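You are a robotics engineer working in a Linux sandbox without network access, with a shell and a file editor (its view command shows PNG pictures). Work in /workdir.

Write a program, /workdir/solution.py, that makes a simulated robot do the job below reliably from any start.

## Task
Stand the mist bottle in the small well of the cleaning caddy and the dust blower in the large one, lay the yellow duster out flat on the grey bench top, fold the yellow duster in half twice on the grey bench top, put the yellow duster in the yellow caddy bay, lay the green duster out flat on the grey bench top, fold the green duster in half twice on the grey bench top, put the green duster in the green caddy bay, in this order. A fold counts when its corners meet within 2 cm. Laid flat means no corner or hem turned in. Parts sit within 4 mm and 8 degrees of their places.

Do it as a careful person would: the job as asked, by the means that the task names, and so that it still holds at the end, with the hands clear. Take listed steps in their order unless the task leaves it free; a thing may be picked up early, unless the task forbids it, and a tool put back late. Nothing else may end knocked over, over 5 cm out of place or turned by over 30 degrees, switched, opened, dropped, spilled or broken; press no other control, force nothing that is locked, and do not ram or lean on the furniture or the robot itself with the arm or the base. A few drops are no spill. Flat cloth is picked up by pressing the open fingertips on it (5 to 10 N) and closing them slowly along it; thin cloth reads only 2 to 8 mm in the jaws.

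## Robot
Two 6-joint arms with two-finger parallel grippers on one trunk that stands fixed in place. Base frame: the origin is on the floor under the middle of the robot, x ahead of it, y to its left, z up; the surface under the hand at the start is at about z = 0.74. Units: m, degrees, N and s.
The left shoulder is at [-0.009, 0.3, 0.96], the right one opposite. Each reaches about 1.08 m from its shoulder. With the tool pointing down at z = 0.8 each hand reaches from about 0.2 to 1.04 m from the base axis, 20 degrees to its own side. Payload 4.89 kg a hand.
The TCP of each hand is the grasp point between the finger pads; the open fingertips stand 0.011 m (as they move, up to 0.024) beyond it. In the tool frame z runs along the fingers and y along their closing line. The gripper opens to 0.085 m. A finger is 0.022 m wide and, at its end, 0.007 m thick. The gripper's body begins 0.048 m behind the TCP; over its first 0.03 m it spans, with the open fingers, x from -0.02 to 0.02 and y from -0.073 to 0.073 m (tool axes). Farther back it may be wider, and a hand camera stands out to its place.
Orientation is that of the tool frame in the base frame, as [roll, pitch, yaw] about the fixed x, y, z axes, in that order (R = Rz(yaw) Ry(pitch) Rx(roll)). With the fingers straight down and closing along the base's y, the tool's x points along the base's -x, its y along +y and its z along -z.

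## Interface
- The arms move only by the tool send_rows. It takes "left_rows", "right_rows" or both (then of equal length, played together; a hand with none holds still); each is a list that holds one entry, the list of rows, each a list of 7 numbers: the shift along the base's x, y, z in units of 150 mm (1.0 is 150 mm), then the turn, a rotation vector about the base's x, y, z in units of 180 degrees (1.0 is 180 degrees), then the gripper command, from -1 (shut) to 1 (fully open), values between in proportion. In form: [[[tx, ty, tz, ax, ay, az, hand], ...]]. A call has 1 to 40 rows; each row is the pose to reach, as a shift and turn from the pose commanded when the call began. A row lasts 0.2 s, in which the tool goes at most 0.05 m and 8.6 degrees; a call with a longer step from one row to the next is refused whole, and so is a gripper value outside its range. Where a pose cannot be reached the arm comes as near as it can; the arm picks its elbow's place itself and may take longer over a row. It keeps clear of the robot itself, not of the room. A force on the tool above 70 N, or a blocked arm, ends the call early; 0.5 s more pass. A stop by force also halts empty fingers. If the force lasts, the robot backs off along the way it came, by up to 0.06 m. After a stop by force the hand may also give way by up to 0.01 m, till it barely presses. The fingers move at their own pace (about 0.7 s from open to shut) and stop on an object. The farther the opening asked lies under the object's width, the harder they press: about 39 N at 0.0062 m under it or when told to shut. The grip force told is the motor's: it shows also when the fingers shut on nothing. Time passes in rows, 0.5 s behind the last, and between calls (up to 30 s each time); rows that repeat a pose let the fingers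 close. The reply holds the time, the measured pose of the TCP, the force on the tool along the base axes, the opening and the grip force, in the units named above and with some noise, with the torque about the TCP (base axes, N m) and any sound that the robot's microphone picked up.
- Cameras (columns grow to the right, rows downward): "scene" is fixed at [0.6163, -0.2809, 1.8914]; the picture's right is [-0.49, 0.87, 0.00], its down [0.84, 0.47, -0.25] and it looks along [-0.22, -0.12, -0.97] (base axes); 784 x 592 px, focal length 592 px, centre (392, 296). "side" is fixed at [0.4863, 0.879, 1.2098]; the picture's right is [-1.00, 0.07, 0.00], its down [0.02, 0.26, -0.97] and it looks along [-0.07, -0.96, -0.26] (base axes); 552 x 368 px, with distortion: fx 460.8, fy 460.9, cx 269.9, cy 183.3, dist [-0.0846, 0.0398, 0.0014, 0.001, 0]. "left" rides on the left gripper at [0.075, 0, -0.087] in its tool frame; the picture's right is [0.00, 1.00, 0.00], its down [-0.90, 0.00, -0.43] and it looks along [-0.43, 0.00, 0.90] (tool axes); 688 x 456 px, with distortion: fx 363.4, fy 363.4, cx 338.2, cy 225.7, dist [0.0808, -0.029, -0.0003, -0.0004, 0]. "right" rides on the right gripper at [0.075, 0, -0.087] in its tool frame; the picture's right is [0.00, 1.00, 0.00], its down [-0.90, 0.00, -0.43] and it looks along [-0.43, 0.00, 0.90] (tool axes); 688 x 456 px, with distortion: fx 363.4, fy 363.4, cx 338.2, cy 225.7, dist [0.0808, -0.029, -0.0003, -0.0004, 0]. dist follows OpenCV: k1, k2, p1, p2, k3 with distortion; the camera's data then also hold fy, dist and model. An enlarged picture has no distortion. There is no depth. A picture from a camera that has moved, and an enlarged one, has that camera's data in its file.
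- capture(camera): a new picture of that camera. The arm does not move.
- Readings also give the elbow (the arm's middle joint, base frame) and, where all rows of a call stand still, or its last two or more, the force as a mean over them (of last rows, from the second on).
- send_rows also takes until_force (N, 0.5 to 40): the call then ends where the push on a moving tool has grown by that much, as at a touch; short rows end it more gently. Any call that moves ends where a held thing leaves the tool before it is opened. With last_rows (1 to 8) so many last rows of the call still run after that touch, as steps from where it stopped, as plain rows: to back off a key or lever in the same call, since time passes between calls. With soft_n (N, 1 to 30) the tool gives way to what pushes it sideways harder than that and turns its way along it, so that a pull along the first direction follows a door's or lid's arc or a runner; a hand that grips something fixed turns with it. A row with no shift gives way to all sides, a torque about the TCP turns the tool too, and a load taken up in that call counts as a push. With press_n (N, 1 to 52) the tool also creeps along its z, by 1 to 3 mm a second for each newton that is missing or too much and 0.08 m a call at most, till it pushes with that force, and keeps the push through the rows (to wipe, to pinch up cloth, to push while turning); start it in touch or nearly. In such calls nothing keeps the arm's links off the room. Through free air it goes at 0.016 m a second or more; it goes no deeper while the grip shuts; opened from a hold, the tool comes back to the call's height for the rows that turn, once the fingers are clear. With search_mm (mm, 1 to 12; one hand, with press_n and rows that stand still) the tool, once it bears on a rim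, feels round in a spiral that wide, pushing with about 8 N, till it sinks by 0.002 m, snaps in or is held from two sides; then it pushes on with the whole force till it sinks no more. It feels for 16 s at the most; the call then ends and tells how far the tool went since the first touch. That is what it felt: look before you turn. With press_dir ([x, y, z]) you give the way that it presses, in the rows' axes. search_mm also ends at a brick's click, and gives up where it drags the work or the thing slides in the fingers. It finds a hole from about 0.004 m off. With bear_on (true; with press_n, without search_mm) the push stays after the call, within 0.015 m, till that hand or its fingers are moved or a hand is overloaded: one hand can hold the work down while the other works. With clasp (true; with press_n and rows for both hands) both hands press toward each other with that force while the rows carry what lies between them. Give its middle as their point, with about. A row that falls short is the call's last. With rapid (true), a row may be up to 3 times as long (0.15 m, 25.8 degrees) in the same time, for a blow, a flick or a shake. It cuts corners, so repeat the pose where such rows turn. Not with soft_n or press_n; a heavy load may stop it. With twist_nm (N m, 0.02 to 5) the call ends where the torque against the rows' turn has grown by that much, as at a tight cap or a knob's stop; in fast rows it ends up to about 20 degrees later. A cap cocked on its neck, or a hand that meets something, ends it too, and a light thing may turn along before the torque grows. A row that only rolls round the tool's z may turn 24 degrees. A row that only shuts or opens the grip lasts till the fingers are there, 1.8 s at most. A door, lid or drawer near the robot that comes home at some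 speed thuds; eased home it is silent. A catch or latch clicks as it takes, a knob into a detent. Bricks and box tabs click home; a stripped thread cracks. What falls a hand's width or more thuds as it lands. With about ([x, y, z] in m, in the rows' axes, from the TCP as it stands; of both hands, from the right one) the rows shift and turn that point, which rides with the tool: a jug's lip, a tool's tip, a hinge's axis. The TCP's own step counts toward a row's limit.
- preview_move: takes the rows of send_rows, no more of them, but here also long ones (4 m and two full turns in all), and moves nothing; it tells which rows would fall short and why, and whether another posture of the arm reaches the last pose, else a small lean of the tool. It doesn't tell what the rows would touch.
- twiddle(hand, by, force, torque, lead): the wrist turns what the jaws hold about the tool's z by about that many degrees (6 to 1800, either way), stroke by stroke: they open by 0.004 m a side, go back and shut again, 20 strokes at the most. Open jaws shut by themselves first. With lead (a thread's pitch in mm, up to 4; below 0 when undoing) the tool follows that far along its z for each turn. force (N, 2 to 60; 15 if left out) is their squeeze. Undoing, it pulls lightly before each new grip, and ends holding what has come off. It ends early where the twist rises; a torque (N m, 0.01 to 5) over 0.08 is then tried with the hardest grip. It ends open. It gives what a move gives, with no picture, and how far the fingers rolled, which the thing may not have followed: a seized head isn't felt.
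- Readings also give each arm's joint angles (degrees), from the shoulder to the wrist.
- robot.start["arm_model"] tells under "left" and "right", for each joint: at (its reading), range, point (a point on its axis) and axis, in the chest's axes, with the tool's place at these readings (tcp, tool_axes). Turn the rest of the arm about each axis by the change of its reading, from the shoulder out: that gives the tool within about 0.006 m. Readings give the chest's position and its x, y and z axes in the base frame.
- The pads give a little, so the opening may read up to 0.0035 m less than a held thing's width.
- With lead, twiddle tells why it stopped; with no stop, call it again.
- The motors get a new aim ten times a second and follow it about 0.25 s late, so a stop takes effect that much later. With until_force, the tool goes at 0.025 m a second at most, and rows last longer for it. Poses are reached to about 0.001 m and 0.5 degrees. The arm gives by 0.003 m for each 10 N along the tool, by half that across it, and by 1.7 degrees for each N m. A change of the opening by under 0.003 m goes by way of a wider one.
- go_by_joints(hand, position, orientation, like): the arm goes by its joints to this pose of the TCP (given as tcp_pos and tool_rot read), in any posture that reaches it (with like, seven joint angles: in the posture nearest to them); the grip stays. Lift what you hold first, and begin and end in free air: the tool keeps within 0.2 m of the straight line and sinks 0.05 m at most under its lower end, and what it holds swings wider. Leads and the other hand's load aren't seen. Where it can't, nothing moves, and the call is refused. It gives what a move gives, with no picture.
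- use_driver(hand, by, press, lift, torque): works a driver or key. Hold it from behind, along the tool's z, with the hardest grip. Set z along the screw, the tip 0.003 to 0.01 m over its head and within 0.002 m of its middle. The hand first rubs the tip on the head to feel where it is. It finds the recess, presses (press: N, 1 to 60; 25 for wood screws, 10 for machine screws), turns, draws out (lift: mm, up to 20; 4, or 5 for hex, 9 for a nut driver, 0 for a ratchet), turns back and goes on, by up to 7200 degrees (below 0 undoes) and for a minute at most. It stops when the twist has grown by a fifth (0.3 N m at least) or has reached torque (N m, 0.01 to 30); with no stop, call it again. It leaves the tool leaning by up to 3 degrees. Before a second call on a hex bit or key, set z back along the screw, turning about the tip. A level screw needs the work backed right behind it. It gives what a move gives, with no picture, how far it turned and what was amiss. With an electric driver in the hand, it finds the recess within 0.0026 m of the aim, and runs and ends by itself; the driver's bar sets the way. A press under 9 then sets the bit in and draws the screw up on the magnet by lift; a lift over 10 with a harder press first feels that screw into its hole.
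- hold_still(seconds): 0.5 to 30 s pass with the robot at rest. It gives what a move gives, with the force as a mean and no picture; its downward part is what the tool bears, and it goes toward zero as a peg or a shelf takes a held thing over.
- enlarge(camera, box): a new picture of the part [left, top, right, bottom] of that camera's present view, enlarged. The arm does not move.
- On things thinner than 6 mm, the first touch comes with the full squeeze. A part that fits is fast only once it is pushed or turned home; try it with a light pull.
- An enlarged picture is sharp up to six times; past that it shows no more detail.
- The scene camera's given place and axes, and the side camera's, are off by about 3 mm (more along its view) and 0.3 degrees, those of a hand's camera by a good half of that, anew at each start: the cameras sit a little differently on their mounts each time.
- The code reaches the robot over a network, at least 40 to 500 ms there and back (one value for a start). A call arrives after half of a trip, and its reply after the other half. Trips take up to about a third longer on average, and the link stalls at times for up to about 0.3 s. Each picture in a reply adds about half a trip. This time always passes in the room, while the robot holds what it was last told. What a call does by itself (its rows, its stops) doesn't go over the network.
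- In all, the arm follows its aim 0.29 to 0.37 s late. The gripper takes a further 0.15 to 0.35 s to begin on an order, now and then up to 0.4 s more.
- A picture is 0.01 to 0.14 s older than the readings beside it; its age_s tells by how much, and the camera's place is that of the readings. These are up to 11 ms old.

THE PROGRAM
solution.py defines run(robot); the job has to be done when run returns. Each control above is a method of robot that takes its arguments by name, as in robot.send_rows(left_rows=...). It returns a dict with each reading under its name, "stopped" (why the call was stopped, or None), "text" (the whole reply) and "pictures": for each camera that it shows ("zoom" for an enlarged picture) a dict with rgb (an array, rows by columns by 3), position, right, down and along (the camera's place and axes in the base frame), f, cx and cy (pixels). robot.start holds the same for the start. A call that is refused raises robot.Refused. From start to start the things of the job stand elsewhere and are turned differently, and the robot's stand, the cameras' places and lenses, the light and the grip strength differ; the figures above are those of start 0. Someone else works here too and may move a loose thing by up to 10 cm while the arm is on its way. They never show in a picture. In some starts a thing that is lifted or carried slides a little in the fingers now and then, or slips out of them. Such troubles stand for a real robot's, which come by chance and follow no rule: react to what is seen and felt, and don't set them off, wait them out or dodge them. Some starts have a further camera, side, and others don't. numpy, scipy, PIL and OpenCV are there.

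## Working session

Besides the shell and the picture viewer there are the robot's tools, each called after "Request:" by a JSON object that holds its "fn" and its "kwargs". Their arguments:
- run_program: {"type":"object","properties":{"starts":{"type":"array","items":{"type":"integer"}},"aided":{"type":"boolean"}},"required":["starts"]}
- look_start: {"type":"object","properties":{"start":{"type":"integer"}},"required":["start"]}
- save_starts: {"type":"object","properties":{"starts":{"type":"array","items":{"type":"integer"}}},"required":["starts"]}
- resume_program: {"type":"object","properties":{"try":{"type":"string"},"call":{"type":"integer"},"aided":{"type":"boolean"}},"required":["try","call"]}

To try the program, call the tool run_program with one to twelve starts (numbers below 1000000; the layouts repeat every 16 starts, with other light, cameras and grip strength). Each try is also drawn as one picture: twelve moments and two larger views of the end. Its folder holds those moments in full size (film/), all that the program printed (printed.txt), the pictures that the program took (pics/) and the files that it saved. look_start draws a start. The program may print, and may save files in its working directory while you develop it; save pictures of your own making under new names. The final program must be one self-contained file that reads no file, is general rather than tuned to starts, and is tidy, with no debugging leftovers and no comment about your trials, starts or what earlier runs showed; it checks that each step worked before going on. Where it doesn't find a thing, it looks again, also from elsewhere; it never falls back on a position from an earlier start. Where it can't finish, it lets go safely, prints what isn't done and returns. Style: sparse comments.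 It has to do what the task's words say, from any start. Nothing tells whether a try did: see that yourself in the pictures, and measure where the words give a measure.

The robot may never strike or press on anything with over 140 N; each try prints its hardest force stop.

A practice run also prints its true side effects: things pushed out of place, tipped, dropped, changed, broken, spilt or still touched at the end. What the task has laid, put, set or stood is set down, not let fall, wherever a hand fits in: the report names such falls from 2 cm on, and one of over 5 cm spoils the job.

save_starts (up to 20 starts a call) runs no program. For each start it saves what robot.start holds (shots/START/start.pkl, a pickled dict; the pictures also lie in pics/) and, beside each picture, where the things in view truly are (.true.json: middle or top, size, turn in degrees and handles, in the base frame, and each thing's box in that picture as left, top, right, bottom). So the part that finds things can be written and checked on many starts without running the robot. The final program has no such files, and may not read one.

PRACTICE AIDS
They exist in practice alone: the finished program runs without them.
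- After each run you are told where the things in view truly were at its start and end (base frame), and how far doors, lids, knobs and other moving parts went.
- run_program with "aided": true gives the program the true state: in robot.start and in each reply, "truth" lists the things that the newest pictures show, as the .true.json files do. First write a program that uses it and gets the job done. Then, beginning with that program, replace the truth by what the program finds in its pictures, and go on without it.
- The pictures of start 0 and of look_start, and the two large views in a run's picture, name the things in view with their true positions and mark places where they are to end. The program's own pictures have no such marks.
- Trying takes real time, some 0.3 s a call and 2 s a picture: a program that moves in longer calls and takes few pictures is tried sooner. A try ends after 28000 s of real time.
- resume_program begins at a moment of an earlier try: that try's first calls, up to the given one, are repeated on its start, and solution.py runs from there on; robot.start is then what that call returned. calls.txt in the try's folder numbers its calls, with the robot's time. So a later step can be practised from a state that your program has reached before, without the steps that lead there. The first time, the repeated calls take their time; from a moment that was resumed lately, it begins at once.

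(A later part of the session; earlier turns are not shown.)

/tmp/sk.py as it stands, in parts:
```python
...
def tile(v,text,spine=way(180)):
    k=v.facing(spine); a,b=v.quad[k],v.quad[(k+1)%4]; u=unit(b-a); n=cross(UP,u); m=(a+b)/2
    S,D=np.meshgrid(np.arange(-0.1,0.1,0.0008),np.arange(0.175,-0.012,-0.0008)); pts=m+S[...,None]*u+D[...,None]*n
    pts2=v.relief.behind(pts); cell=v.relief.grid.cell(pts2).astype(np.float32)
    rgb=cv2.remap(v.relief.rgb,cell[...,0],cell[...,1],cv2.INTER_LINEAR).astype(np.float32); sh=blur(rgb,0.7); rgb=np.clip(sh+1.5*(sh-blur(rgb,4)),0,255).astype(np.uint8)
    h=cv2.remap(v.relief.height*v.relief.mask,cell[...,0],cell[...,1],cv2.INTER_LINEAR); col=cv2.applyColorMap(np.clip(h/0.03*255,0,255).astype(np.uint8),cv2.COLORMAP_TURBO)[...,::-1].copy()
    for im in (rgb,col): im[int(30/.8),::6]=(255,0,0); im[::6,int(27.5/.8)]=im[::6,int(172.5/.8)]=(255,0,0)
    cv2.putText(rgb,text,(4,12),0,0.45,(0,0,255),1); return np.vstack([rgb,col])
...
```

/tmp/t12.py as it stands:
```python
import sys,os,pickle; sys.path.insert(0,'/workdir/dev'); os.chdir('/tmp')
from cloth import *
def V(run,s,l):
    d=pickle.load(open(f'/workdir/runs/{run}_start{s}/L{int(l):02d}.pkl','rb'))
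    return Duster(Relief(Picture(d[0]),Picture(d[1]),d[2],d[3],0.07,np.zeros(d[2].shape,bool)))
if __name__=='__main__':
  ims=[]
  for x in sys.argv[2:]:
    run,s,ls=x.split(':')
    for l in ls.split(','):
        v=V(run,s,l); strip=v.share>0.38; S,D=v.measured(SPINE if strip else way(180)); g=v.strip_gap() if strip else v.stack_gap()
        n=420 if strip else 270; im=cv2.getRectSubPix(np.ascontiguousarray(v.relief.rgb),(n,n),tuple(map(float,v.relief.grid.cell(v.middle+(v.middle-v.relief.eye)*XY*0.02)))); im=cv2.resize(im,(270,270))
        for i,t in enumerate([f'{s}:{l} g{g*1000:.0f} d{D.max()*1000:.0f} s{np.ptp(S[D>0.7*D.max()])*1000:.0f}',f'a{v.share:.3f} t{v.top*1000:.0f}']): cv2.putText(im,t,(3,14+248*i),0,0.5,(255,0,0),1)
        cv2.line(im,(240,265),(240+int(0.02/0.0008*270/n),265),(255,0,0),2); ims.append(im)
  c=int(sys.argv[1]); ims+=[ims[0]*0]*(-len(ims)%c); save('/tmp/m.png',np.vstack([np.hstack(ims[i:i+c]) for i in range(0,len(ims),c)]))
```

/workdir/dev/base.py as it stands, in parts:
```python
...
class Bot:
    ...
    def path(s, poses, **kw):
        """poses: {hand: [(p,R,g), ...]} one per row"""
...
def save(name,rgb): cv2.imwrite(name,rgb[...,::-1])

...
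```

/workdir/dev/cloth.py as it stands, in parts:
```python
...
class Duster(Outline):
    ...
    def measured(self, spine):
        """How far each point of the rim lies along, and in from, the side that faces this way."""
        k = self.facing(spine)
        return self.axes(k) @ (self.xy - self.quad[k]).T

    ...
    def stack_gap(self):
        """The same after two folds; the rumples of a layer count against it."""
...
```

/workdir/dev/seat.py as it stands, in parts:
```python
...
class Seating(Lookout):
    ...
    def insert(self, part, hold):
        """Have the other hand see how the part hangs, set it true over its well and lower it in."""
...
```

```bash
cd /workdir; cat dev/hands.py; grep -n "def pinch" -A32 dev/cloth_024.py; grep -n "def second_fold" -A25 dev/cloth_024.py
```

```text
from sight import *  #D
PARTS = (BOTTLE, BLOWER)
EYE, GAZE = vec(0.075, 0, -0.087), unit(vec(-0.43, 0, 0.9))


class Mishap(Exception):
    pass


def easy(hand, p, R):
    """Whether the arm takes this pose with room to spare, well ahead of the trunk."""
    joints, span, roll = wrist(hand, p, R)
    return 0.25 < span < 0.8 and -150 < roll < 160 and joints[:, 0].min() > 0.17


class Hands:
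    """Moves that keep clear of the room and of the other arm."""

    def __init__(self, arms):
        self.a, self.mid = arms, 0.0
        self.room = Room(behind=[block((-0.72, 0), (1, 4), 0, 3)])

    def rest(self, hand):
        return [(vec(0.56, self.mid + 0.44 * SIDE[hand], 1.0), down(), 1.0)]

    def clearance(self, ways, start=None, load=None, without=()):
        """The least room that is left on these ways; load gives the balls that a hand carries."""
        def gaps(row):
            balls = [np.vstack([body(h, p, R, (g + 1) * 0.0425), placed((load or {}).get(h, np.zeros((0, 4))), p, R)])
                     for h, (p, R, g) in zip(SIDE, row)]
            return np.r_[gap(*balls) - 0.008, [0.82 - stretch(h, p, R)[0] for h, (p, R, _) in zip(SIDE, row)],
                         self.room.gaps(np.vstack(balls), without)]

        now = {h: self.a.pose(h) for h in SIDE}
        poses = self.a.rows({h: ways.get(h, []) for h in SIDE}, 0.25, start or now)
        tight = 0 if start else np.minimum(0, gaps(now.values()) - 0.003)
        self.why = lambda: min(((g.min(), int(g.argmin()), row[0][0], row[1][0]) for row in zip(*poses.values()) for g in [gaps(row) - tight]), key=lambda x: x[0])  #D
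        return min(((gaps(row) - tight).min() for row in zip(*poses.values())), default=1.0)

    def route(self, goals, start=None):
        """The clearance and the waypoints of a way to each hand's goals: up first, then round the other arm."""
        best = None
        for aside, height in ((0, 0.84), (0.1, 0.86), (0, 0.95), (0.2, 0.95)):
            ways = {}
            for h, points in goals.items():
                (here, R, _), (q, S, g) = start[h] if start else self.a.pose(h), points[0]
                p, step = at(here, max(here[2], height)), vec(0, aside * SIDE[h], 0)
                q = at(q, max(q[2], height)) + step
                roll, half = stretch(h, q, S)[1] - stretch(h, p, R)[1], (p + step + q) / 2
                ways[h] = [(p, reaching(h, p, R, 0.812)) if p[2] > here[2] + 0.005 else (),
                           (p + step, reaching(h, p + step, R, 0.812)) if aside and p[2] < 0.99 else (),
                           (half, reaching(h, half, R @ turn(UP, -SIDE[h] * roll / 2), 0.812), g) if abs(roll) > 140 else (),
                           (q, reaching(h, q, S, 0.812), g), *(points if norm(q - points[0][0]) > 0.001 else [(), *points[1:]])]
            clear = self.clearance(ways, start)
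            if not best or clear > best[0] + 0.002:
                best = clear, ways
            if clear > 0:
                break
        return best

    def travel(self, goals, **options):
        clear, ways = self.route(goals)
        if clear < 0: self.clearance(ways); log('TIGHT', self.why())  #D
        stopped = self.a.move(ways, **options)
        short = max(norm(self.a.pos(h) - points[-1][0]) for h, points in goals.items())
        if stopped or short > 0.012:
            raise Mishap(stopped or 'out of reach')


class Lookout(Hands):
    """Finds the things on the bench and keeps the model of the room up to date."""

    def __init__(self, arms):
        super().__init__(arms)
        self.caddy = self.near = self.wall = None
        self.guesses, self.heaps, self.stocktakes = {part: [] for part in PARTS}, {}, 0
        self.chance = np.random.default_rng(0)

    def overview(self):
        """Four pictures of the bench from high up, each time from somewhat elsewhere."""
        shift, pictures = (0, 0.07, -0.07)[self.stocktakes % 3], []
        self.stocktakes += 1
        for ys in ((0.33, -0.3), (0.03, -0.58)):
            self.travel({h: [(vec(0.345 + abs(shift) / 3, y + shift, 1.2), down(), 1.0)] for h, y in zip(SIDE, ys)}, hold=2)
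            pictures += [self.a.see(h).balanced() for h in SIDE]
        return pictures

    def take_stock(self):
        pictures = self.overview()
        self.place_caddy(*find_caddy(pictures))
        if not self.wall:
            self.place_walls(*find_walls(pictures))
        self.place_tub(pictures)
        response, basket = find_basket(pictures)
        if response > 0.35:
            yaw = heading(basket.R[:, 0])
            self.room['basket'] = [block(basket.p, np.add(BASKET, 0.02), yaw, BASKET_TOP + 0.005),
                                   block(basket.p, np.subtract(BASKET, 0.06), yaw, BASKET_TOP + 0.035)]
            self.room['beyond'] = [block((self.wall + 0.16, basket.p[1] + 0.64), (1, 1), 0, 3)]
            self.mid = min(0.0, basket.p[1] - 0.329)
        for part in PARTS:
            self.place_part(part, [pose for _, pose in part.search(pictures)[:2]])
        self.heaps = {colour: find_heap(pictures, colour, basket.p if response > 0.35 else None) for colour in BAYS}
        log('stock', 'wall', self.wall, 'basket', response, basket.p, 'mid', self.mid, self.heaps, {p.name: [(g.p, g.R[:, 2]) for g in v] for p, v in self.guesses.items()})  #D

    def place_caddy(self, quality, pose):
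        log('caddy', quality, pose.p, heading(pose.R[:, 0]))  #D
        if quality < 0.4:
            raise Mishap('the caddy is out of sight')
        self.caddy, yaw = pose, heading(pose.R[:, 0])
        self.near = max((pose.p + pose.R @ vec(BAY[0], y, 0))[0] for y in (-0.135, 0.135)) + 0.001
        self.room['caddy'] = [wall for colour in BAYS for wall in frame(self.bay(colour), BAY, yaw, RIM, 0.004)]
        self.room['caddy'] += [block(pose.p + pose.R @ at(PLATE, 0), 2 * np.array(PLATE[2:4]), yaw, PLATE[6])]
        self.room['caddy'] += [block(self.well(part), (0, 0), 0, RIM, part.radius + 0.005) for part in PARTS]

    def place_walls(self, response, ahead, right):
        if response < 0.3:
            raise Mishap('the wall is out of sight')
        self.wall = ahead
        self.room['walls'] = [block((ahead + 0.5, 0), (1, 4), 0, 3), block((0, right - 0.5), (4, 1), 0, 3)]

    def place_tub(self, pictures):
        response, tub = find_tub(pictures)
        log('tub', response, tub.p, heading(tub.R[:, 0]))  #D
        if response > 0.3:
            self.room['tub'] = frame(tub.p, np.add(TUB, 0.004), heading(tub.R[:, 0]), TUB_TOP, 0.019)

    def place_part(self, part, poses):
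        self.guesses[part] = poses
        self.room[part.name] = part.blocks(poses[0]) if poses else []

    def bay(self, colour):
        return at(self.caddy.p + self.caddy.R @ BAYS[colour], FLOOR)

    def well(self, part):
        return at(self.caddy.p + self.caddy.R @ part.well, FLOOR)

    def check_caddy(self, pictures):
        """Find the caddy anew, and shift each picture's camera so that they all agree on its place."""
        found = CADDY.fit(pictures, self.caddy, (0.003, 0.003, 0, 0, 0, 0.015))
        self.place_caddy(*(found if found[0] > 0.5 else max(found, find_caddy(pictures), key=lambda x: x[0])))
        for picture in pictures if len(pictures) > 1 else ():
            _, seen = CADDY.fit([picture], self.caddy, (0.002, 0.002, 0.002, 0, 0, 0.008))
            R = self.caddy.R @ seen.R.T
            log('  register', _, (seen.p - self.caddy.p) * 1000, heading(R[:, 0]))  #D
            picture.pos, picture.axes = self.caddy.p + R @ (picture.pos - seen.p), picture.axes @ R.T

    def views(self, hand, target, other):
        """(cost, two poses) from which a hand sees a point from two sides, past the balls of the other arm."""
        found = []
        for yaw, pitch in itertools.product(range(-180, 180, 15), (32, 48)):
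            R = down(yaw, pitch - 25.5)
            eye = target - R @ GAZE * 0.3
            p = eye - R @ EYE
            if easy(hand, p, R):
                balls = body(hand, p, R, 0.085)
                line = np.c_[np.linspace(eye, target - R @ GAZE * 0.06, 13), np.full(13, 0.01)]
                if self.room.gap(balls) > 0.02 and gap(balls, other) > 0.035:
                    hidden = gap(line, other) < 0 or self.room.gap(line) < 0
                    found.append((hidden + (48 - pitch) / 60 + 0.2 * self.chance.random(), yaw, stretch(hand, p, R)[1], (p, R, 1.0)))
        pairs = [(a[0] + b[0] + abs(abs(wrap(a[1] - b[1])) - 80) / 50 + degrees(a[3][1] @ self.a.rot(hand).T) / 300, a[3], b[3])
                 for a, b in itertools.permutations(found, 2) if abs(a[2] - b[2]) < 140 and abs(wrap(a[1] - b[1])) > 40]
        return sorted(pairs, key=lambda pair: pair[0])

    def inspect(self, target, holder=None):
        """Two close pictures of a point; a hand that holds something stays where it is."""
        options = []
        for hand in SIDE.keys() - {holder}:
            p, R, _ = self.a.pose(holder) if holder else self.rest(OTHER[hand])[0]
            options += [(*pair, hand) for pair in self.views(hand, target, body(OTHER[hand], p, R, 0.05))[:16]]
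        for _, first, second, hand in sorted(options, key=lambda option: option[0]):
            goals = {h: [first] if h == hand else self.rest(h) for h in SIDE if h != holder}
            there = {h: goals[h][0] if h in goals else self.a.pose(h) for h in SIDE}
            if self.route({hand: [second]}, there)[0] > 0 and self.route(goals)[0] > 0:
                self.travel(goals, hold=2)
                pictures = [self.a.see(hand).balanced()]
                self.travel({hand: [second]}, hold=2)
                log('inspect', hand, _, first[0], second[0])  #D
                return pictures + [self.a.see(hand).balanced()]
        raise Mishap('no view within reach')
204:    def pinch(self, plan, opening, z=FELT, force=6, alone=True):
205-        """Pinch up a pleat; with shift the inner finger stays where it is."""
206-        a = self.a
207-        self.travel({h: goal for h, goal in self.above(plan, opening, z).items() if alone or h in plan})
208-        self.press(plan, force)
209-        for h in plan: log('pressed', state(a, h))  #D
210-        a.play({h: [(a.pos(h) + s.inner * s.shift * opening / 2 * f, a.rot(h), jaw(opening * (1 - f)))
211-                    for f in np.linspace(0, 1, 2 + int(opening / 0.006))[1:]] for h, s in plan.items()}, press_n=force)
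212-        weak = [h for h in plan if a.now[h + '_finger_force'] < 22]
213-        if weak:
214-            a.play({h: [(a.pos(h), a.rot(h), g) for g in (jaw(max(0.0032, a.width(h) + 0.0005)), SHUT)] for h in weak})
215-        for h in plan: log('pinched', state(a, h))  #D
216-        self.check(plan)
217-
218-    def unpinch(self, inner, opening, more=0.0):
219-        """Press the pleat's foot on the bench and draw it out flat with the outer finger."""
220-        a = self.a
221-        self.press(inner, 4)
222-        for h in inner: log('landed', state(a, h))  #D
223-        a.play({h: [(a.pos(h) - d * (opening / 2 + more) * f - a.rot(h)[:, 2] * (tip(opening * f) - tip(0)), a.rot(h), jaw(opening * f))
224-                    for f in np.linspace(0, 1, 8)[1:]] for h, d in inner.items()}, press_n=4)
225-        for h in inner: log('unpinched', state(a, h))  #D
226-
227-    def holding(self, hand):
228-        return self.a.grip[hand] == SHUT and self.a.width(hand) > 0.00025
229-
230-    def check(self, hands, stopped=None):
231-        if stopped or not all(map(self.holding, hands)):
232-            raise Mishap(stopped or 'the cloth is not in the fingers')
233-
234-    def carry(self, *steps, **options):
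235-        self.check(steps[0], self.a.move({h: [s[h] for s in steps] for h in steps[0]}, **options))
236-
605:    def second_fold(self, v, opening=0.07):
606-        """Fold the strip; only a wide pinch takes both layers at its open side."""
607-        k = v.facing(SKEW)
608-        spine, edge = v.halfway(k, 0.0), v.halfway(k + 2, 0.0)
609-        u = unit(spine - edge)
610-        across = cross(u, UP)
611-        spots = [Spot(spine - u * 0.011 - across * 0.009, across, 0, 0, -u * 0.13), Spot(edge + u * 0.014 - across * 0.009, across, 0, 0)]
612-        plan, course = self.folding(spots, across, vec(self.near + 0.075, self.mid, 0), way(180), P['tilt2'], 0.05, opening)
613-        self.mark(v, 'fold', plan); log('FOLD', 2)  #D
614-        self.pinch(plan, opening, force=7)
615-        log('CATCH', self.a.width('left'), self.a.width('right'))  #D
616-        self.lay(plan, course)
617-        self.watch_caddy()
618-
619-    def stow(self, colour, v, opening=0.065):
620-        """Take the folded duster by its spine and lay it in its bay."""
621-        k, z = v.facing(way(180)), FELT + 0.006
622-        inner, ahead = cross(UP, unit(v.quad[(k + 1) % 4] - v.quad[k])), -self.caddy.R[:, 0]
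623-        course = functools.partial(self.laying, spin=wrap(heading(-ahead) - heading(inner)), spine=self.bay(colour) + ahead * 0.042,
624-                                   ahead=ahead, length=0.11, tilt=0, drag=0, z=TOP + 0.01)
625-        for _, plan in self.plans([[Spot(v.halfway(k, inset), inner, 20 * inset) for inset in (0.02, 0.028)]], opening, z):
626-            (hand, _), = plan.items()
627-            steps = course(plan)
628-            if (self.clearance({hand: [step[hand] for step in steps]}, {OTHER[hand]: self.rest(OTHER[hand])[0], **steps[0]}) > 0
629-                    and self.route(self.above(plan, opening, z))[0] > 0):
630-                self.mark(v, 'stow', plan); log('STOW', {h: (s.yaw, s.lean) for h, s in plan.items()})  #D
```

```bash
cd /workdir; ls runs | tail -30 | tr '\n' ' '; echo; for d in runs/031_*; do echo $d; grep -E "STEP|FOLD|STOW|INBAY" $d/log.txt | cut -c1-40 | tr '\n' ' ' | cut -c1-420; echo; done; cat dev/story.py
```

```text
029_start333 029_start336 029_start339 029_start340 029_start348 029_start349 030_start352 030_start354 030_start355 030_start358 030_start361 030_start366 030_start368 030_start370 030_start371 030_start372 030_start381 030_start382 031_start384 031_start385 031_start386 031_start387 031_start388 031_start389 031_start390 031_start391 031_start392 031_start393 031_start396 031_start399 
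runs/031_start384
[0|0|c0] STEP bottle [78|224|c29] STEP blower [130|368|c51] STEP yellow [921|3748|c430] FOLD 1 0.011 -0.17 

runs/031_start385
[0|0|c0] STEP bottle [78|261|c29] STEP blower [133|424|c52] STEP yellow [309|1097|c136] FOLD 1 0.011 -0.08 [349|1240|c153] FOLD 2 0.012 16 10 skew  [516|2084|c234] FOLD 1 0.007 -0.08 [551|2241|c250] FOLD 2 0.018 8 14 skew 0 [731|2986|c329] FOLD 1 0.011 -0.08 [801|3229|c363] FOLD 1 0.011 -0.08 [835|3353|c378] FOLD 2 0.012 16 10 skew  [1017|4185|c465] FOLD 1 0.007 -0.08 [1052|4366|c481] FOLD 2 0.018 8 14 skew  

runs/031_start386
[0|0|c0] STEP bottle [57|186|c29] STEP blower [121|360|c52] STEP yellow [239|896|c117] FOLD 1 0.007 -0.09 [270|1006|c133] FOLD 2 0.018 8 14 skew 0 

runs/031_start387
[0|0|c0] STEP bottle [64|191|c28] STEP blower [117|350|c50] STEP yellow [401|1538|c182] FOLD 1 0.011 -0.17 [436|1670|c198] FOLD 2 0.012 16 10 skew  

runs/031_start388
[0|0|c0] STEP bottle [71|264|c29] STEP blower [116|403|c51] STEP yellow [241|1084|c115] FOLD 1 0.011 -0.17 

runs/031_start389
[0|0|c0] STEP bottle [72|253|c29] STEP blower [121|410|c52] STEP yellow [225|898|c105] FOLD 1 0.007 -0.17 [258|1015|c121] FOLD 2 0.018 8 14 skew - [298|1171|c139] STOW {right:(88.77 0)} [339|1422|c159] INBAY 0.007867 0 [-0.01, [346|1431|c162] STEP green [700|3329|c342] FOLD 1 0.011 -0.17 

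runs/031_start390
[0|0|c0] STEP bottle [52|176|c28] STEP blower [95|316|c50] STEP yellow [246|927|c130] FOLD 1 0.011 -0.09 

runs/031_start391
[0|0|c0] STEP bottle [53|185|c28] STEP blower [101|345|c50] STEP yellow [297|1416|c144] FOLD 1 0.011 -0.17 [330|1563|c160] FOLD 2 0.012 16 10 skew  [605|2759|c302] FOLD 1 0.007 -0.17 [636|2885|c317] FOLD 2 0.018 8 14 skew - 

runs/031_start392
[0|0|c0] STEP bottle [84|288|c29] STEP blower [138|455|c51] STEP yellow [357|1430|c147] FOLD 1 0.007 -0.07 [391|1576|c162] FOLD 2 0.018 8 14 skew 0 [544|2391|c227] FOLD 1 0.011 -0.07 [581|2539|c243] FOLD 2 0.012 16 10 skew  

runs/031_start393
[0|0|c0] STEP bottle [68|222|c29] STEP blower [124|405|c51] STEP yellow [257|1099|c107] FOLD 1 0.011 -0.17 [687|3306|c290] FOLD 1 0.011 -0.17 

runs/031_start396
[0|0|c0] STEP bottle [60|199|c28] STEP blower [112|370|c50] STEP yellow [449|2082|c207] FOLD 1 0.011 -0.06 [717|3358|c330] FOLD 1 0.011 -0.06 

runs/031_start399
[0|0|c0] STEP bottle [62|192|c28] STEP blower [118|361|c51] STEP yellow [273|1029|c118] FOLD 1 0.011 -0.17 

import sys,glob,re
run=sys.argv[1]
for d in sorted(glob.glob(f'/workdir/runs/{run}_start*'),key=lambda d:int(re.findall(r'\d+',d)[-1])):
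    if len(sys.argv)>2 and d.split('start')[-1] not in sys.argv[2].split(','): continue
    out=[]
    for l in open(d+'/log.txt'):
        w=l.split()
        if len(w)<2 or l[0]!='[': continue
        last=w[0]
        if w[1]=='look': 
            g=min(map(float,w[-2:])) if 'gaps' in w else 1
            if out and out[-1].startswith(('FOLD1','C','R0','R2','R3','R5')) and g<1: g=float(w[-2 if out[-1]=='FOLD1' else -1]); out.append(f"[{w[2][1:]}:{float(w[5]):.2f} g{g*1000:.0f}]")
            else: out.append(f"[{w[2][1:]}:{float(w[5]):.2f}]")
        elif w[1]=='taut': out.append(f"{float(w[2])*100:.0f}{'+' if w[8]=='True' else '-'}")
        elif w[1]=='kind' and w[2]!='A': out[-1]+=w[2]
        elif w[1]=='LIGHT': out.append('l')
        elif w[1]=='ENDSEEN': out.append('E'+w[2].replace('[','').replace(']','')[:0]+','.join(str(round(float(x))) for x in re.findall(r'-?[\d.]+',w[2]))+f'b{float(w[3]):.2f}')
        elif w[1]=='RELAY': out.append('R'+w[2][3:]+'N'+w[3])
        elif w[1]=='drawn': out.append('d')
        elif w[1] in('brush','bare','FLIP','STOW'): out.append(w[1])
        elif w[1]=='CURE': out.append(f'cure{w[2]}{float(w[4]):.0f}')
        elif w[1]=='TRY': out.append(f'v{w[2]}:{float(w[4])*1000:.1f}')
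        elif w[1]=='CATCH': out.append(f'C{float(w[2])*1000:.1f}/{float(w[3])*1000:.1f}')
        elif w[1]=='INBAY': out.append(f'BAY{float(w[2])*1000:.0f}/{float(w[3])*1e4:.0f}')
        elif w[1] in('END','REDO','searched','shift'): out.append(w[1]+(w[2] if w[1]=='END' else ''))
        elif w[1]=='plan': out.append('p')
        elif w[1]=='in': out.append('i')
        elif w[1]=='MISHAP': out.append('M('+' '.join(w[2:7])[:22]+')')
        elif w[1] in('tilt','TRIAL','AGAIN','TIGHT','CRASH','cannot','trail','FOLD','STEP'): out.append(w[1]+(w[2] if w[1] in('tilt','STEP','FOLD') else '')+('('+','.join(w[3:])+')' if w[1]=='FOLD' and len(w)>3 else ''))
    print(d.split('start')[-1],last,' '.join(out).replace('trail','T'))
```

```bash
cd /workdir; sed -n 262,294p dev/cloth.py; sed -n 458,478p dev/cloth.py; grep -n "class Arms" -A110 dev/lib.py
```

```text
        """A pose like R that puts the shut fingertips at q."""
        for _ in range(2):
            R = reaching(hand, q - R[:, 2] * tip(0), R, 0.808)
        return q - R[:, 2] * tip(0), R, SHUT

    def level(self, hand, q, yaw, lean):
        """A pose with both shut fingertips level on q, leaning as nearly as asked as the arm can."""
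        for other in sorted(range(-36, 37, 4), key=lambda x: abs(x - lean)):
            R = down(yaw, other)
            if stretch(hand, touching(q, R, 0, q[2]), R)[0] < 0.803:
                return touching(q, R, 0, q[2]), R, SHUT
        return self.held(hand, q, down(yaw))


class Laundry(Pinching):
    """The work on the dusters, done on the clear strip of bench between the caddy and the wall."""
    astray, focus = True, 0.0
    n = 0  #D

    def survey(self, colour, low, high, tallest=0.07):
        """The relief of a duster within a rectangle of the bench, told apart from the bay's walls."""
        a, y = self.a, (low[1] + high[1]) / 2
        hand = 'right' if y < 0.03 else 'left'
        for x in max(0.3, low[0] + 0.12) - np.arange(0, 0.15, 0.01):
            spots = [vec(x, y + s * 0.055 * SIDE[hand], 1.135) for s in (-1, 1)]
            R = reaching(hand, spots[0], down())
            if x < 0.27 or a.expect(hand, (spots[1], R)).project(vec(low[0], y, TOP))[1] > -5:
                break
        grid = Grid(low, high, 0.0008)
        corners = [vec(x, y + s * (high[1] - y), TOP) for x in (low[0], high[0]) for s in (-0.9, 0.9)]
        self.travel({hand: [(spots[1], R, 1.0)], OTHER[hand]: self.rest(OTHER[hand])}, hold=2)
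        first = a.zoom(hand, corners)
        a.move({hand: [(spots[0], R)]}, hold=2)
        """Spread the cloth from two holds no wider apart than given, or else trail it from one; tell the width."""
        choice = self.choose(v, opening, widest)
        if choice:
            self.mark(v, 'spread', choice[0])  #D
            self.pinch(choice[0], opening, force=force)
            return self.spread(*choice, opening)
        holds = v.holds()
        for i in sorted(holds, key=lambda i: -holds[i] - 3 * norm(v.xy[i] - v.middle) - 0.3 * self.chance.random()):
            for _, plan in itertools.islice(self.plans([v.spots(i, opening)], opening), 6):
                (hand, stance), = plan.items()
                if self.route(self.above(plan, opening))[0] > 0:
                    self.mark(v, 'trail', plan)  #D
                    self.pinch(plan, opening, force=force)
                    self.trail(hand, opening, -np.sign(stance.R[:, 1] @ stance.inner))
                    return 0.0
        raise Mishap('no hold within reach')

    def stroke(self, v, places, slides):
        """Press shut fingertips on two places and slide them; tell whether the arms could."""
        a = self.a
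        spots = [[Spot(p, way(heading(u) + x), 0.1 * (x != 0)) for x in (0, 45, -45, 90)] for p, u in zip(places, slides)]
377:class Arms:
378-    def __init__(self, robot):
379-        self.robot, self.now = robot, robot.start
380-        self.grip = {h: SHUT if self.now[h + '_finger_force'] > 5 else jaw(self.width(h)) for h in SIDE}
381-        shown = robot.start['pictures']
382-        self.mount = {h: (Picture(shown[h]), self.pos(h), self.rot(h)) for h in SIDE if h in shown}
383-
384-    def pos(self, hand):
385-        return np.array(self.now[hand + '_tcp_pos'])
386-
387-    def rot(self, hand):
388-        return Rot.from_euler('xyz', self.now[hand + '_tool_rot'], degrees=True).as_matrix()
389-
390-    def width(self, hand):
391-        return self.now[hand + '_grip_width']
392-
393-    def force(self, hand):
394-        return np.array(self.now.get(hand + '_mean force', self.now[hand + '_force']))
395-
396-    def note(self, reply):
397-        if 'left_tcp_pos' in reply:
398-            self.now = reply
399-        return reply
400-
401-    def play(self, poses, **options):
402-        """Send one row for each (place, orientation, grip) of each hand; tell why it stopped, if it did."""
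403-        base = {h: (self.pos(h), self.rot(h)) for h in poses}
404-        for i in range(0, len(next(iter(poses.values()))), 40):
405-            rows = {}
406-            for h, all_poses in poses.items():
407-                part, (p0, R0) = all_poses[i:i + 40], base[h]
408-                rows[h + '_rows'] = [[[*map(float, (p - p0) / 0.15),
409-                                       *map(float, Rot.from_matrix(R @ R0.T).as_rotvec() / np.pi), float(g)]
410-                                      for p, R, g in part]]
411-                base[h], self.grip[h] = part[-1][:2], part[-1][2]
412-            try:
413-                stopped = self.note(self.robot.send_rows(**rows, **options))['stopped']
414-            except self.robot.Refused as refusal:
415-                stopped = str(refusal)
416-                print('REFUSED', stopped)  #D
417-            if stopped:
418-                return stopped
419-        return None
420-
421-    def pose(self, hand):
422-        return self.pos(hand), self.rot(hand), self.grip[hand]
423-
424-    def rows(self, ways, speed=0.23, start=None):
425-        """Row by row through each hand's waypoints (place, orientation, grip); None or no entry keeps a value."""
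426-        now = {h: start[h] if start else self.pose(h) for h in ways}
427-        poses = {h: [] for h in ways}
428-        for k in range(max(map(len, ways.values()))):
429-            if not any(k < len(points) and points[k] for points in ways.values()):
430-                continue
431-            goal, spin, n = {}, {}, 1
432-            for h, points in ways.items():
433-                asked = (*points[k], None, None, None)[:3] if k < len(points) else (None,) * 3
434-                goal[h] = tuple(old if new is None else new for new, old in zip(asked, now[h]))
435-                spin[h] = Rot.from_matrix(goal[h][1] @ now[h][1].T).as_rotvec()
436-                n = max(n, norm(goal[h][0] - now[h][0]) / (0.2 * speed), np.degrees(norm(spin[h])) / 8)
437-            for h in ways:
438-                (p, R, g), (q, _, e) = now[h], goal[h]
439-                for f in np.linspace(0, 1, int(np.ceil(n)) + 1)[1:]:
440-                    poses[h].append((p + f * (q - p), cv2.Rodrigues(f * spin[h])[0] @ R, g + f * (e - g)))
441-            now = goal
442-        return poses
443-
444-    def move(self, ways, speed=0.23, hold=0, **options):
445-        return self.play({h: rows + rows[-1:] * hold for h, rows in self.rows(ways, speed).items()}, **options)
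446-
447-    def see(self, camera):
448-        picture = Picture(self.note(self.robot.capture(camera=camera))['pictures'][camera])
449-        if camera in SIDE:
450-            self.mount[camera] = picture, self.pos(camera), self.rot(camera)
451-        return picture
452-
453-    def expect(self, hand, pose=None):
454-        """The hand's camera as it now stands, or would at a pose, without taking a picture."""
455-        if hand not in self.mount:
456-            self.see(hand)
457-        old, p, R = self.mount[hand]
458-        q, S = (pose or self.pose(hand))[:2]
459-        view = Picture(old.data)
460-        view.pos, view.axes = q + S @ R.T @ (old.pos - p), old.axes @ R @ S.T
461-        return view
462-
463-    def zoom(self, hand, points):
464-        """An enlarged picture that holds these points."""
465-        view = self.expect(hand)
466-        size = vec(*view.rgb.shape[1::-1])
467-        uv = np.clip(view.project(points), 0, size)
468-        half = size * np.clip(max(np.ptp(uv, axis=0) / size), 1 / 6, 1) / 2
469-        middle = np.clip((uv.min(0) + uv.max(0)) / 2, half, size - half)
470-        box = [int(round(x)) for x in (*(middle - half), *(middle + half))]
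471-        return Picture(self.note(self.robot.enlarge(camera=hand, box=box))['pictures']['zoom'])
```

```bash
cd /workdir; cat /tmp/sk.py; cat /tmp/st.py; python3 dev/story.py 024 | cut -c1-700
```

```text
import sys; sys.path.insert(0,'/tmp')
from t12 import *
import re,glob
# stacks that have a close-up: rectified, spine at the bottom
def stacks(runs,pat='F'):
    for run in runs.split(','):
        for f in sorted(glob.glob(f'/workdir/runs/{run}_start*/{pat}*.png')):
            yield run,f.split('start')[1].split('/')[0],int(f[-6:-4])
def tile(v,text,spine=way(180)):
    k=v.facing(spine); a,b=v.quad[k],v.quad[(k+1)%4]; u=unit(b-a); n=cross(UP,u); m=(a+b)/2
    S,D=np.meshgrid(np.arange(-0.1,0.1,0.0008),np.arange(0.175,-0.012,-0.0008)); pts=m+S[...,None]*u+D[...,None]*n
    pts2=v.relief.behind(pts); cell=v.relief.grid.cell(pts2).astype(np.float32)
    rgb=cv2.remap(v.relief.rgb,cell[...,0],cell[...,1],cv2.INTER_LINEAR).astype(np.float32); sh=blur(rgb,0.7); rgb=np.clip(sh+1.5*(sh-blur(rgb,4)),0,255).astype(np.uint8)
    h=cv2.remap(v.relief.height*v.relief.mask,cell[...,0],cell[...,1],cv2.INTER_LINEAR); col=cv2.applyColorMap(np.clip(h/0.03*255,0,255).astype(np.uint8),cv2.COLORMAP_TURBO)[...,::-1].copy()
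    for im in (rgb,col): im[int(30/.8),::6]=(255,0,0); im[::6,int(27.5/.8)]=im[::6,int(172.5/.8)]=(255,0,0)
    cv2.putText(rgb,text,(4,12),0,0.45,(0,0,255),1); return np.vstack([rgb,col])
if __name__=='__main__':
    ims=[]
    for run,s,l in stacks(sys.argv[2],sys.argv[3] if len(sys.argv)>3 else 'F'):
        v=V(run,s,l); ss,d=v.measured(way(180))
        ims.append(tile(v,f'{s}:{l} d{d.max()*1000:.0f} w{np.ptp(ss[d>0.7*d.max()])*1000:.0f} g{v.stack_gap()*1000:.0f}'))
    c=int(sys.argv[1]); ims+=[ims[0]*0]*(-len(ims)%c); save('/tmp/m.png',np.vstack([np.hstack(ims[i:i+c]) for i in range(0,len(ims),c)]))
import sys; sys.path.insert(0,'/tmp')
from t12 import *
import re,glob
# strips right after FOLD 1: rectified so that the spine is at the bottom; rgb and heights
out=[]
for run in sys.argv[2].split(','):
  for d in sorted(glob.glob(f'/workdir/runs/{run}_start*')):
    L=open(d+'/log.txt').read().split('\n'); s=d.split('start')[1]
    for i,l in enumerate(L):
        if ' FOLD 1' in l:
            nxt=next((m for m in L[i:i+20] if ' look ' in m),None)
            if nxt: out.append((run,s,int(nxt.split()[2][1:]),[m for m in L[i-1:i+12] if 'pinched' in m or 'taut' in m or 'tilt' in m]))
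ims=[]
for run,s,l,info in out:
    v=V(run,s,l); k=v.facing(SPINE); a,b=v.quad[k],v.quad[(k+1)%4]; u=unit(b-a); n=cross(UP,u); m=(a+b)/2
    S,D=np.meshgrid(np.arange(-0.17,0.17,0.001),np.arange(0.175,-0.012,-0.001)); pts=m+S[...,None]*u+D[...,None]*n
    pts2=v.relief.behind(pts); cell=v.relief.grid.cell(pts2).astype(np.float32)
    rgb=cv2.remap(v.relief.rgb,cell[...,0],cell[...,1],cv2.INTER_LINEAR).astype(np.float32); sh=blur(rgb,0.7); rgb=np.clip(sh+2*(sh-blur(rgb,4)),0,255).astype(np.uint8)
    h=cv2.remap(v.relief.height*v.relief.mask,cell[...,0],cell[...,1],cv2.INTER_LINEAR); col=cv2.applyColorMap(np.clip(h/0.02*255,0,255).astype(np.uint8),cv2.COLORMAP_TURBO)[...,::-1].copy()
    for im in (rgb,col): im[175-145,::6]=(255,0,0); im[::6,25]=im[::6,315]=(255,0,0)
    w=[re.search(r'w=(\S+)',x).group(1) for x in info if 'pinched' in x][:2]
    cv2.putText(rgb,f'{run} {s}:{l} w{w}',(28,170),0,0.45,(255,0,0),1); ims.append(np.vstack([rgb,col]))
c=int(sys.argv[1]); ims+=[ims[0]*0]*(-len(ims)%c); save('/tmp/m.png',np.vstack([np.hstack(ims[i:i+c]) for i in range(0,len(ims),c)]))
208 [1088|3052|c403] STEPbottle p i STEPblower p i searched STEPyellow TIGHT [01:0.20] T [02:0.31] 20- [03:0.45] 21+ [04:0.74] 18- [05:0.92] d d [06:0.98] tilt20 FOLD1 [07:0.49 g14] tilt24 FOLD2 C4.6/3.6 [08:0.26] REDO [09:0.26] 6+ [10:0.23] 9+ [11:0.20] T [12:0.21] 9- [13:0.21] 13- [14:0.21] T [15:0.33] 25- [16:0.47] 19+ [17:0.86] d d [18:0.94] d d [19:0.95] d [20:0.98] tilt20 FOLD1 [21:0.50 g8] tilt24 FOLD2 C3.8/4.2 [22:0.26 g29] STOW [23:0.27] BAY32/0 [24:0.27] T [25:0.30] 15+ END4 CRASH
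211 [1024|3034|c448] STEPbottle p i STEPblower M(out of reach left [0.4) p i STEPyellow TIGHT [01:0.20] T [02:0.16] 25- [03:0.50] 20+ [04:0.67] 20- [05:0.81] d d [06:0.89] d d [07:0.94] d d [08:0.93] brush TIGHT [09:0.88] d d [10:0.96] tilt20 FOLD1 [11:0.49 g8] tilt24 FOLD2 C3.1/3.3 [12:0.26 g26] STOW [13:0.27] BAY26/0 STEPgreen [14:0.23] T [15:0.20] 12+ [16:0.23] 29- [17:0.42] 19+ [18:0.79] 19- [19:0.97] tilt20 FOLD1 [20:0.48 g1] tilt24 FOLD2 C4.3/4.0 [21:0.25] REDO [22:0.25] 11+ TIGHT [23:0.21] 10- [24:0.25] T [25:0.38] 12+ [26:0.38] 22- [27:0.34] T [28:0.42] 18+ END3 CRASH
213 [1232|3220|c477] STEPbottle p i searched STEPblower p i STEPyellow TIGHT [01:0.20] T [02:0.45] 24+ [03:0.44] 14- [04:0.35] T [05:0.40] 23- [06:0.54] 20+ [07:0.91] d d [08:0.96] tilt20 FOLD1 [09:0.49 g5] tilt24 FOLD2 C5.3/6.3 [10:0.27 g33] REDO [11:0.27] 6+ [12:0.13] T [13:0.41] 26+ [14:0.44] 18- [15:0.89] d d [16:0.86] d d [17:0.89] cannot brush TIGHT [18:0.85] brush TIGHT [19:0.89] FLIP 21- [20:0.69] M(the cloth is not in) [21:0.64] 17- [22:0.89] d d [23:0.90] cannot cannot cannot d d [24:0.91] cannot brush [25:0.83] cannot d d [26:0.95] tilt20 FOLD1 [27:0.48 g1] tilt24 FOLD2 C4.2/3.4 [28:0.24 g13] STOW [29:0.24] BAY25/0 STEPgreen [30:0.23] T [31:0.22] 7+ END3 CRASH
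218 [1008|3085|c452] STEPbottle p i searched STEPblower p i STEPyellow [01:0.20] T [02:0.35] 25- [03:0.36] M(the cloth is not in) [04:0.35] T [05:0.35] 25+ [06:0.40] 13- [07:0.55] 22- [08:0.96] d [09:0.99] tilt20 FOLD1 [10:0.49 g3] tilt40 FOLD2 C3.4/3.4 [11:0.27] REDO [12:0.27] 7+ [13:0.27] 5+ [14:0.23] T [15:0.28] 24+ [16:0.21] 15+ [17:0.23] T [18:0.29] 15+ [19:0.32] 12+ [20:0.30] T [21:0.44] 18- [22:0.68] 18+ [23:0.82] 21- [24:0.92] cannot d d [25:0.94] d [26:0.85] 21- [27:0.89] cannot d d [28:0.99] tilt20 FOLD1 [29:0.49 g4] tilt40 FOLD2 C3.8/3.1 [30:0.26 g35] REDO END4 CRASH
220 [1043|3059|c495] STEPbottle p i STEPblower p i STEPyellow [01:0.20] T [02:0.46] 10- [03:0.32] 11- [04:0.32] T [05:0.28] 10- [06:0.28] 11- [07:0.54] 20- [08:0.95] d cannot [09:0.95] d d [10:0.99] tilt20 FOLD1 [11:0.49 g2] tilt40 FOLD2 C4.8/2.4 [12:0.25 g13] STOW [13:0.24] BAY12/0 STEPgreen [14:0.24] T M(the duster is out of) [16:0.19] T [17:0.26] 13+ [18:0.39] 18- [19:0.76] 15- [20:0.76] 13- [21:0.69] 14- [22:0.75] 15- [23:0.76] T [24:0.51] 21- [25:0.68] 20+ [26:0.94] d d [27:0.94] brush [28:0.92] d [29:0.95] brush [30:0.93] d cannot [31:0.95] FLIP 21- [32:0.73] M(the cloth is not in) END3 CRASH
223 [936|3061|c399] STEPbottle p i STEPblower p i STEPyellow [01:0.20] T [02:0.18] 21- [03:0.22] 21+ [04:0.21] T [05:0.34] 20+ TIGHT [06:0.69] 20- [07:0.91] d d [08:0.94] brush [09:0.79] 21+ [10:0.95] d [11:0.97] tilt20 FOLD1 [12:0.49 g12] tilt24 FOLD2 C4.1/6.5 [13:0.25 g38] REDO [14:0.25] 7- [15:0.23] 7+ [16:0.23] T [17:0.23] 11- [18:0.26] 12+ [19:0.26] T [20:0.24] 12+ [21:0.20] 9+ [22:0.20] T [23:0.32] 17- [24:0.37] 20- [25:0.38] T END4 CRASH
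227 [1070|3041|c483] STEPbottle p M(the mist bottle has mo) p i STEPblower p i STEPyellow [01:0.20] T [02:0.26] 33+ [03:0.45] 24- [04:0.73] 21- [05:0.95] d [06:0.98] tilt20 FOLD1 [07:0.49 g13] tilt25 FOLD2 C2.8/3.2 [08:0.25] REDO [09:0.25] 6+ [10:0.24] 7- [11:0.21] T TIGHT [12:0.40] 17- [13:0.42] 17- [14:0.41] T TIGHT [15:0.35] 17- [16:0.79] 18- [17:0.90] d d [18:0.93] brush TIGHT [19:0.88] cannot cannot cannot 20- [20:0.93] d d [21:0.97] brush TIGHT [22:0.86] brush [23:0.91] d d [24:0.93] d [25:0.92] d d TIGHT [26:0.97] tilt20 FOLD1 [27:0.48] REDO [28:0.48] 20- [29:0.46] 19- [30:0.46] T [31:0.58] 18- [32:0.87] d cannot END4 CRASH
228 [1185|3113|c556] STEPbottle p i STEPblower p i STEPyellow TIGHT [01:0.21] T [02:0.38] 12+ [03:0.69] M(the cloth is not in) [04:0.66] 16- [05:0.76] 19- [06:0.98] tilt20 FOLD1 [07:0.50] REDO [08:0.50] 20- [09:0.48] 20- [10:0.49] T [11:0.45] 16- [12:0.42] 16- [13:0.83] d d [14:0.89] cannot d d [15:0.94] cannot cannot brush [16:0.95] d d [17:0.98] d [18:0.99] tilt20 FOLD1 [19:0.49 g1000] REDO [20:0.50] 19- [21:0.48] 18- [22:0.90] d d [23:0.95] d d [24:0.96] d [25:0.92] d d [26:0.96] d cannot [27:0.94] cannot d cannot TIGHT [28:0.94] 20- [29:0.94] d d [30:0.95] brush [31:0.91] d [32:0.92] d d [33:0.99] d [34:0.97] tilt20 FOLD1 [35:0.50] REDO [36:0.50] 21- [37:0.48] 20- [38:0.47] T [39:0.31] 1
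230 [1104|3124|c445] STEPbottle p i searched STEPblower p i STEPyellow [01:0.20] T [02:0.42] 15+ [03:0.84] 22- [04:0.86] d d [05:0.87] d d [06:0.87] d d [07:0.87] d d [08:0.88] d d [09:0.97] d [10:0.97] tilt20 FOLD1 [11:0.50 g16] tilt25 FOLD2 C4.0/3.3 [12:0.26 g38] REDO [13:0.26] 10+ [14:0.19] 8- [15:0.20] T [16:0.22] 6+ [17:0.20] 7- [18:0.24] T [19:0.57] 11+ [20:0.72] 21- [21:0.97] d [22:0.95] d [23:0.97] tilt20 FOLD1 [24:0.50 g14] tilt25 FOLD2 C3.7/3.3 [25:0.25 g20] STOW [26:0.25] BAY13/0 STEPgreen [27:0.23] T [28:0.20] M(the cloth is not in) [29:0.19] 15- END3 CRASH
235 [1064|3011|c496] STEPbottle p i searched STEPblower p i searched STEPyellow [01:0.20] T [02:0.38] 32- [03:0.62] 19+ [04:0.96] d [05:0.98] tilt20 FOLD1 [06:0.49 g1000] REDO [07:0.49] 20- [08:0.48] 20- [09:0.48] T [10:0.42] 17- [11:0.45] 18- [12:0.46] T [13:0.43] 24- [14:0.69] 20+ [15:0.93] d d [16:0.96] tilt20 FOLD1 [17:0.50 g8] tilt25 FOLD2 C4.1/3.3 [18:0.22 g5] STOW [19:0.27] BAY37/0 [20:0.27] T [21:0.33] 18+ [22:0.59] 22- [23:0.94] brush [24:0.88] d d [25:0.94] brush [26:0.94] FLIP 21+ [27:0.73] 20+ [28:0.95] cannot brush [29:0.89] d [30:0.92] brush [31:0.93] FLIP 20- [32:0.73] 20- [33:0.91] d d END4 CRASH
237 [1062|3014|c473] STEPbottle p i searched STEPblower p i STEPyellow [01:0.20] T [02:0.16] T [03:0.60] 17+ [04:0.66] 22- [05:0.88] d [06:0.86] cannot cannot brush [07:0.86] brush [08:0.86] FLIP 20- TIGHT [09:0.73] 21- [10:0.97] tilt20 FOLD1 [11:0.49 g3] tilt25 FOLD2 C3.5/8.3 [12:0.27 g37] REDO [13:0.27] 13+ TIGHT [14:0.23] 10- [15:0.27] T [16:0.30] 21+ TIGHT [17:0.33] 16- [18:0.34] T [19:0.35] 17- [20:0.33] 5- [21:0.31] T [22:0.31] 18- [23:0.39] 18+ [24:0.41] 16- [25:0.68] 18- [26:0.88] d d TIGHT [27:0.90] brush [28:0.90] d [29:0.91] brush [30:0.90] FLIP 21- [31:0.70] 22- END4 CRASH
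239 [1121|3015|c499] STEPbottle p i searched STEPblower p i searched STEPyellow TIGHT [01:0.20] T [02:0.17] 7+ [03:0.22] 6- [04:0.23] T [05:0.23] 16+ [06:0.24] 19- [07:0.37] 18+ [08:0.75] 20- [09:0.92] d d [10:0.94] d [11:0.98] d [12:0.95] d [13:0.95] d [14:0.95] d [15:0.95] 20- [16:0.97] d [17:0.96] d [18:0.97] d [19:0.97] d [20:0.97] d [21:0.97] d [22:0.93] 20+ [23:0.98] d [24:0.94] tilt20 FOLD1 [25:0.49 g10] tilt25 FOLD2 C4.6/3.1 [26:0.24 g17] STOW [27:0.25] BAY19/0 STEPgreen [28:0.22] T [29:0.21] 14+ [30:0.28] 30- [31:0.33] 20+ [32:0.67] 23- [33:0.94] d d [34:1.00] tilt20 FOLD1 [35:0.48 g1000] REDO END3 CRASH
```

```bash
cd /tmp; cat > /tmp/sk2.py <<'E'
import sys; sys.path.insert(0,'/tmp')
from sk import *
ims=[]
for run in sys.argv[2].split(','):
  for d in sorted(glob.glob(f'/workdir/runs/{run}_start*')):
    L=open(d+'/log.txt').read().split('\n'); s=d.split('start')[1]
    for i,l in enumerate(L):
        if ' CATCH' in l:
            nxt=next((m for m in L[i:i+20] if ' look ' in m),None)
            if not nxt: continue
            n=int(nxt.split()[2][1:]); v=V(run,s,n); ss,dd=v.measured(way(180)); w=l.split()
            ims.append(tile(v,f'{s}:{n} d{dd.max()*1000:.0f} g{v.stack_gap()*1000:.0f} C{float(w[2])*1000:.1f}/{float(w[3])*1000:.1f}'))
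c=int(sys.argv[1]); ims+=[ims[0]*0]*(-len(ims)%c); save('/tmp/m.png',np.vstack([np.hstack(ims[i:i+c]) for i in range(0,len(ims),c)]))
E
python3 sk2.py 6 024
```

```text
(no output)
```

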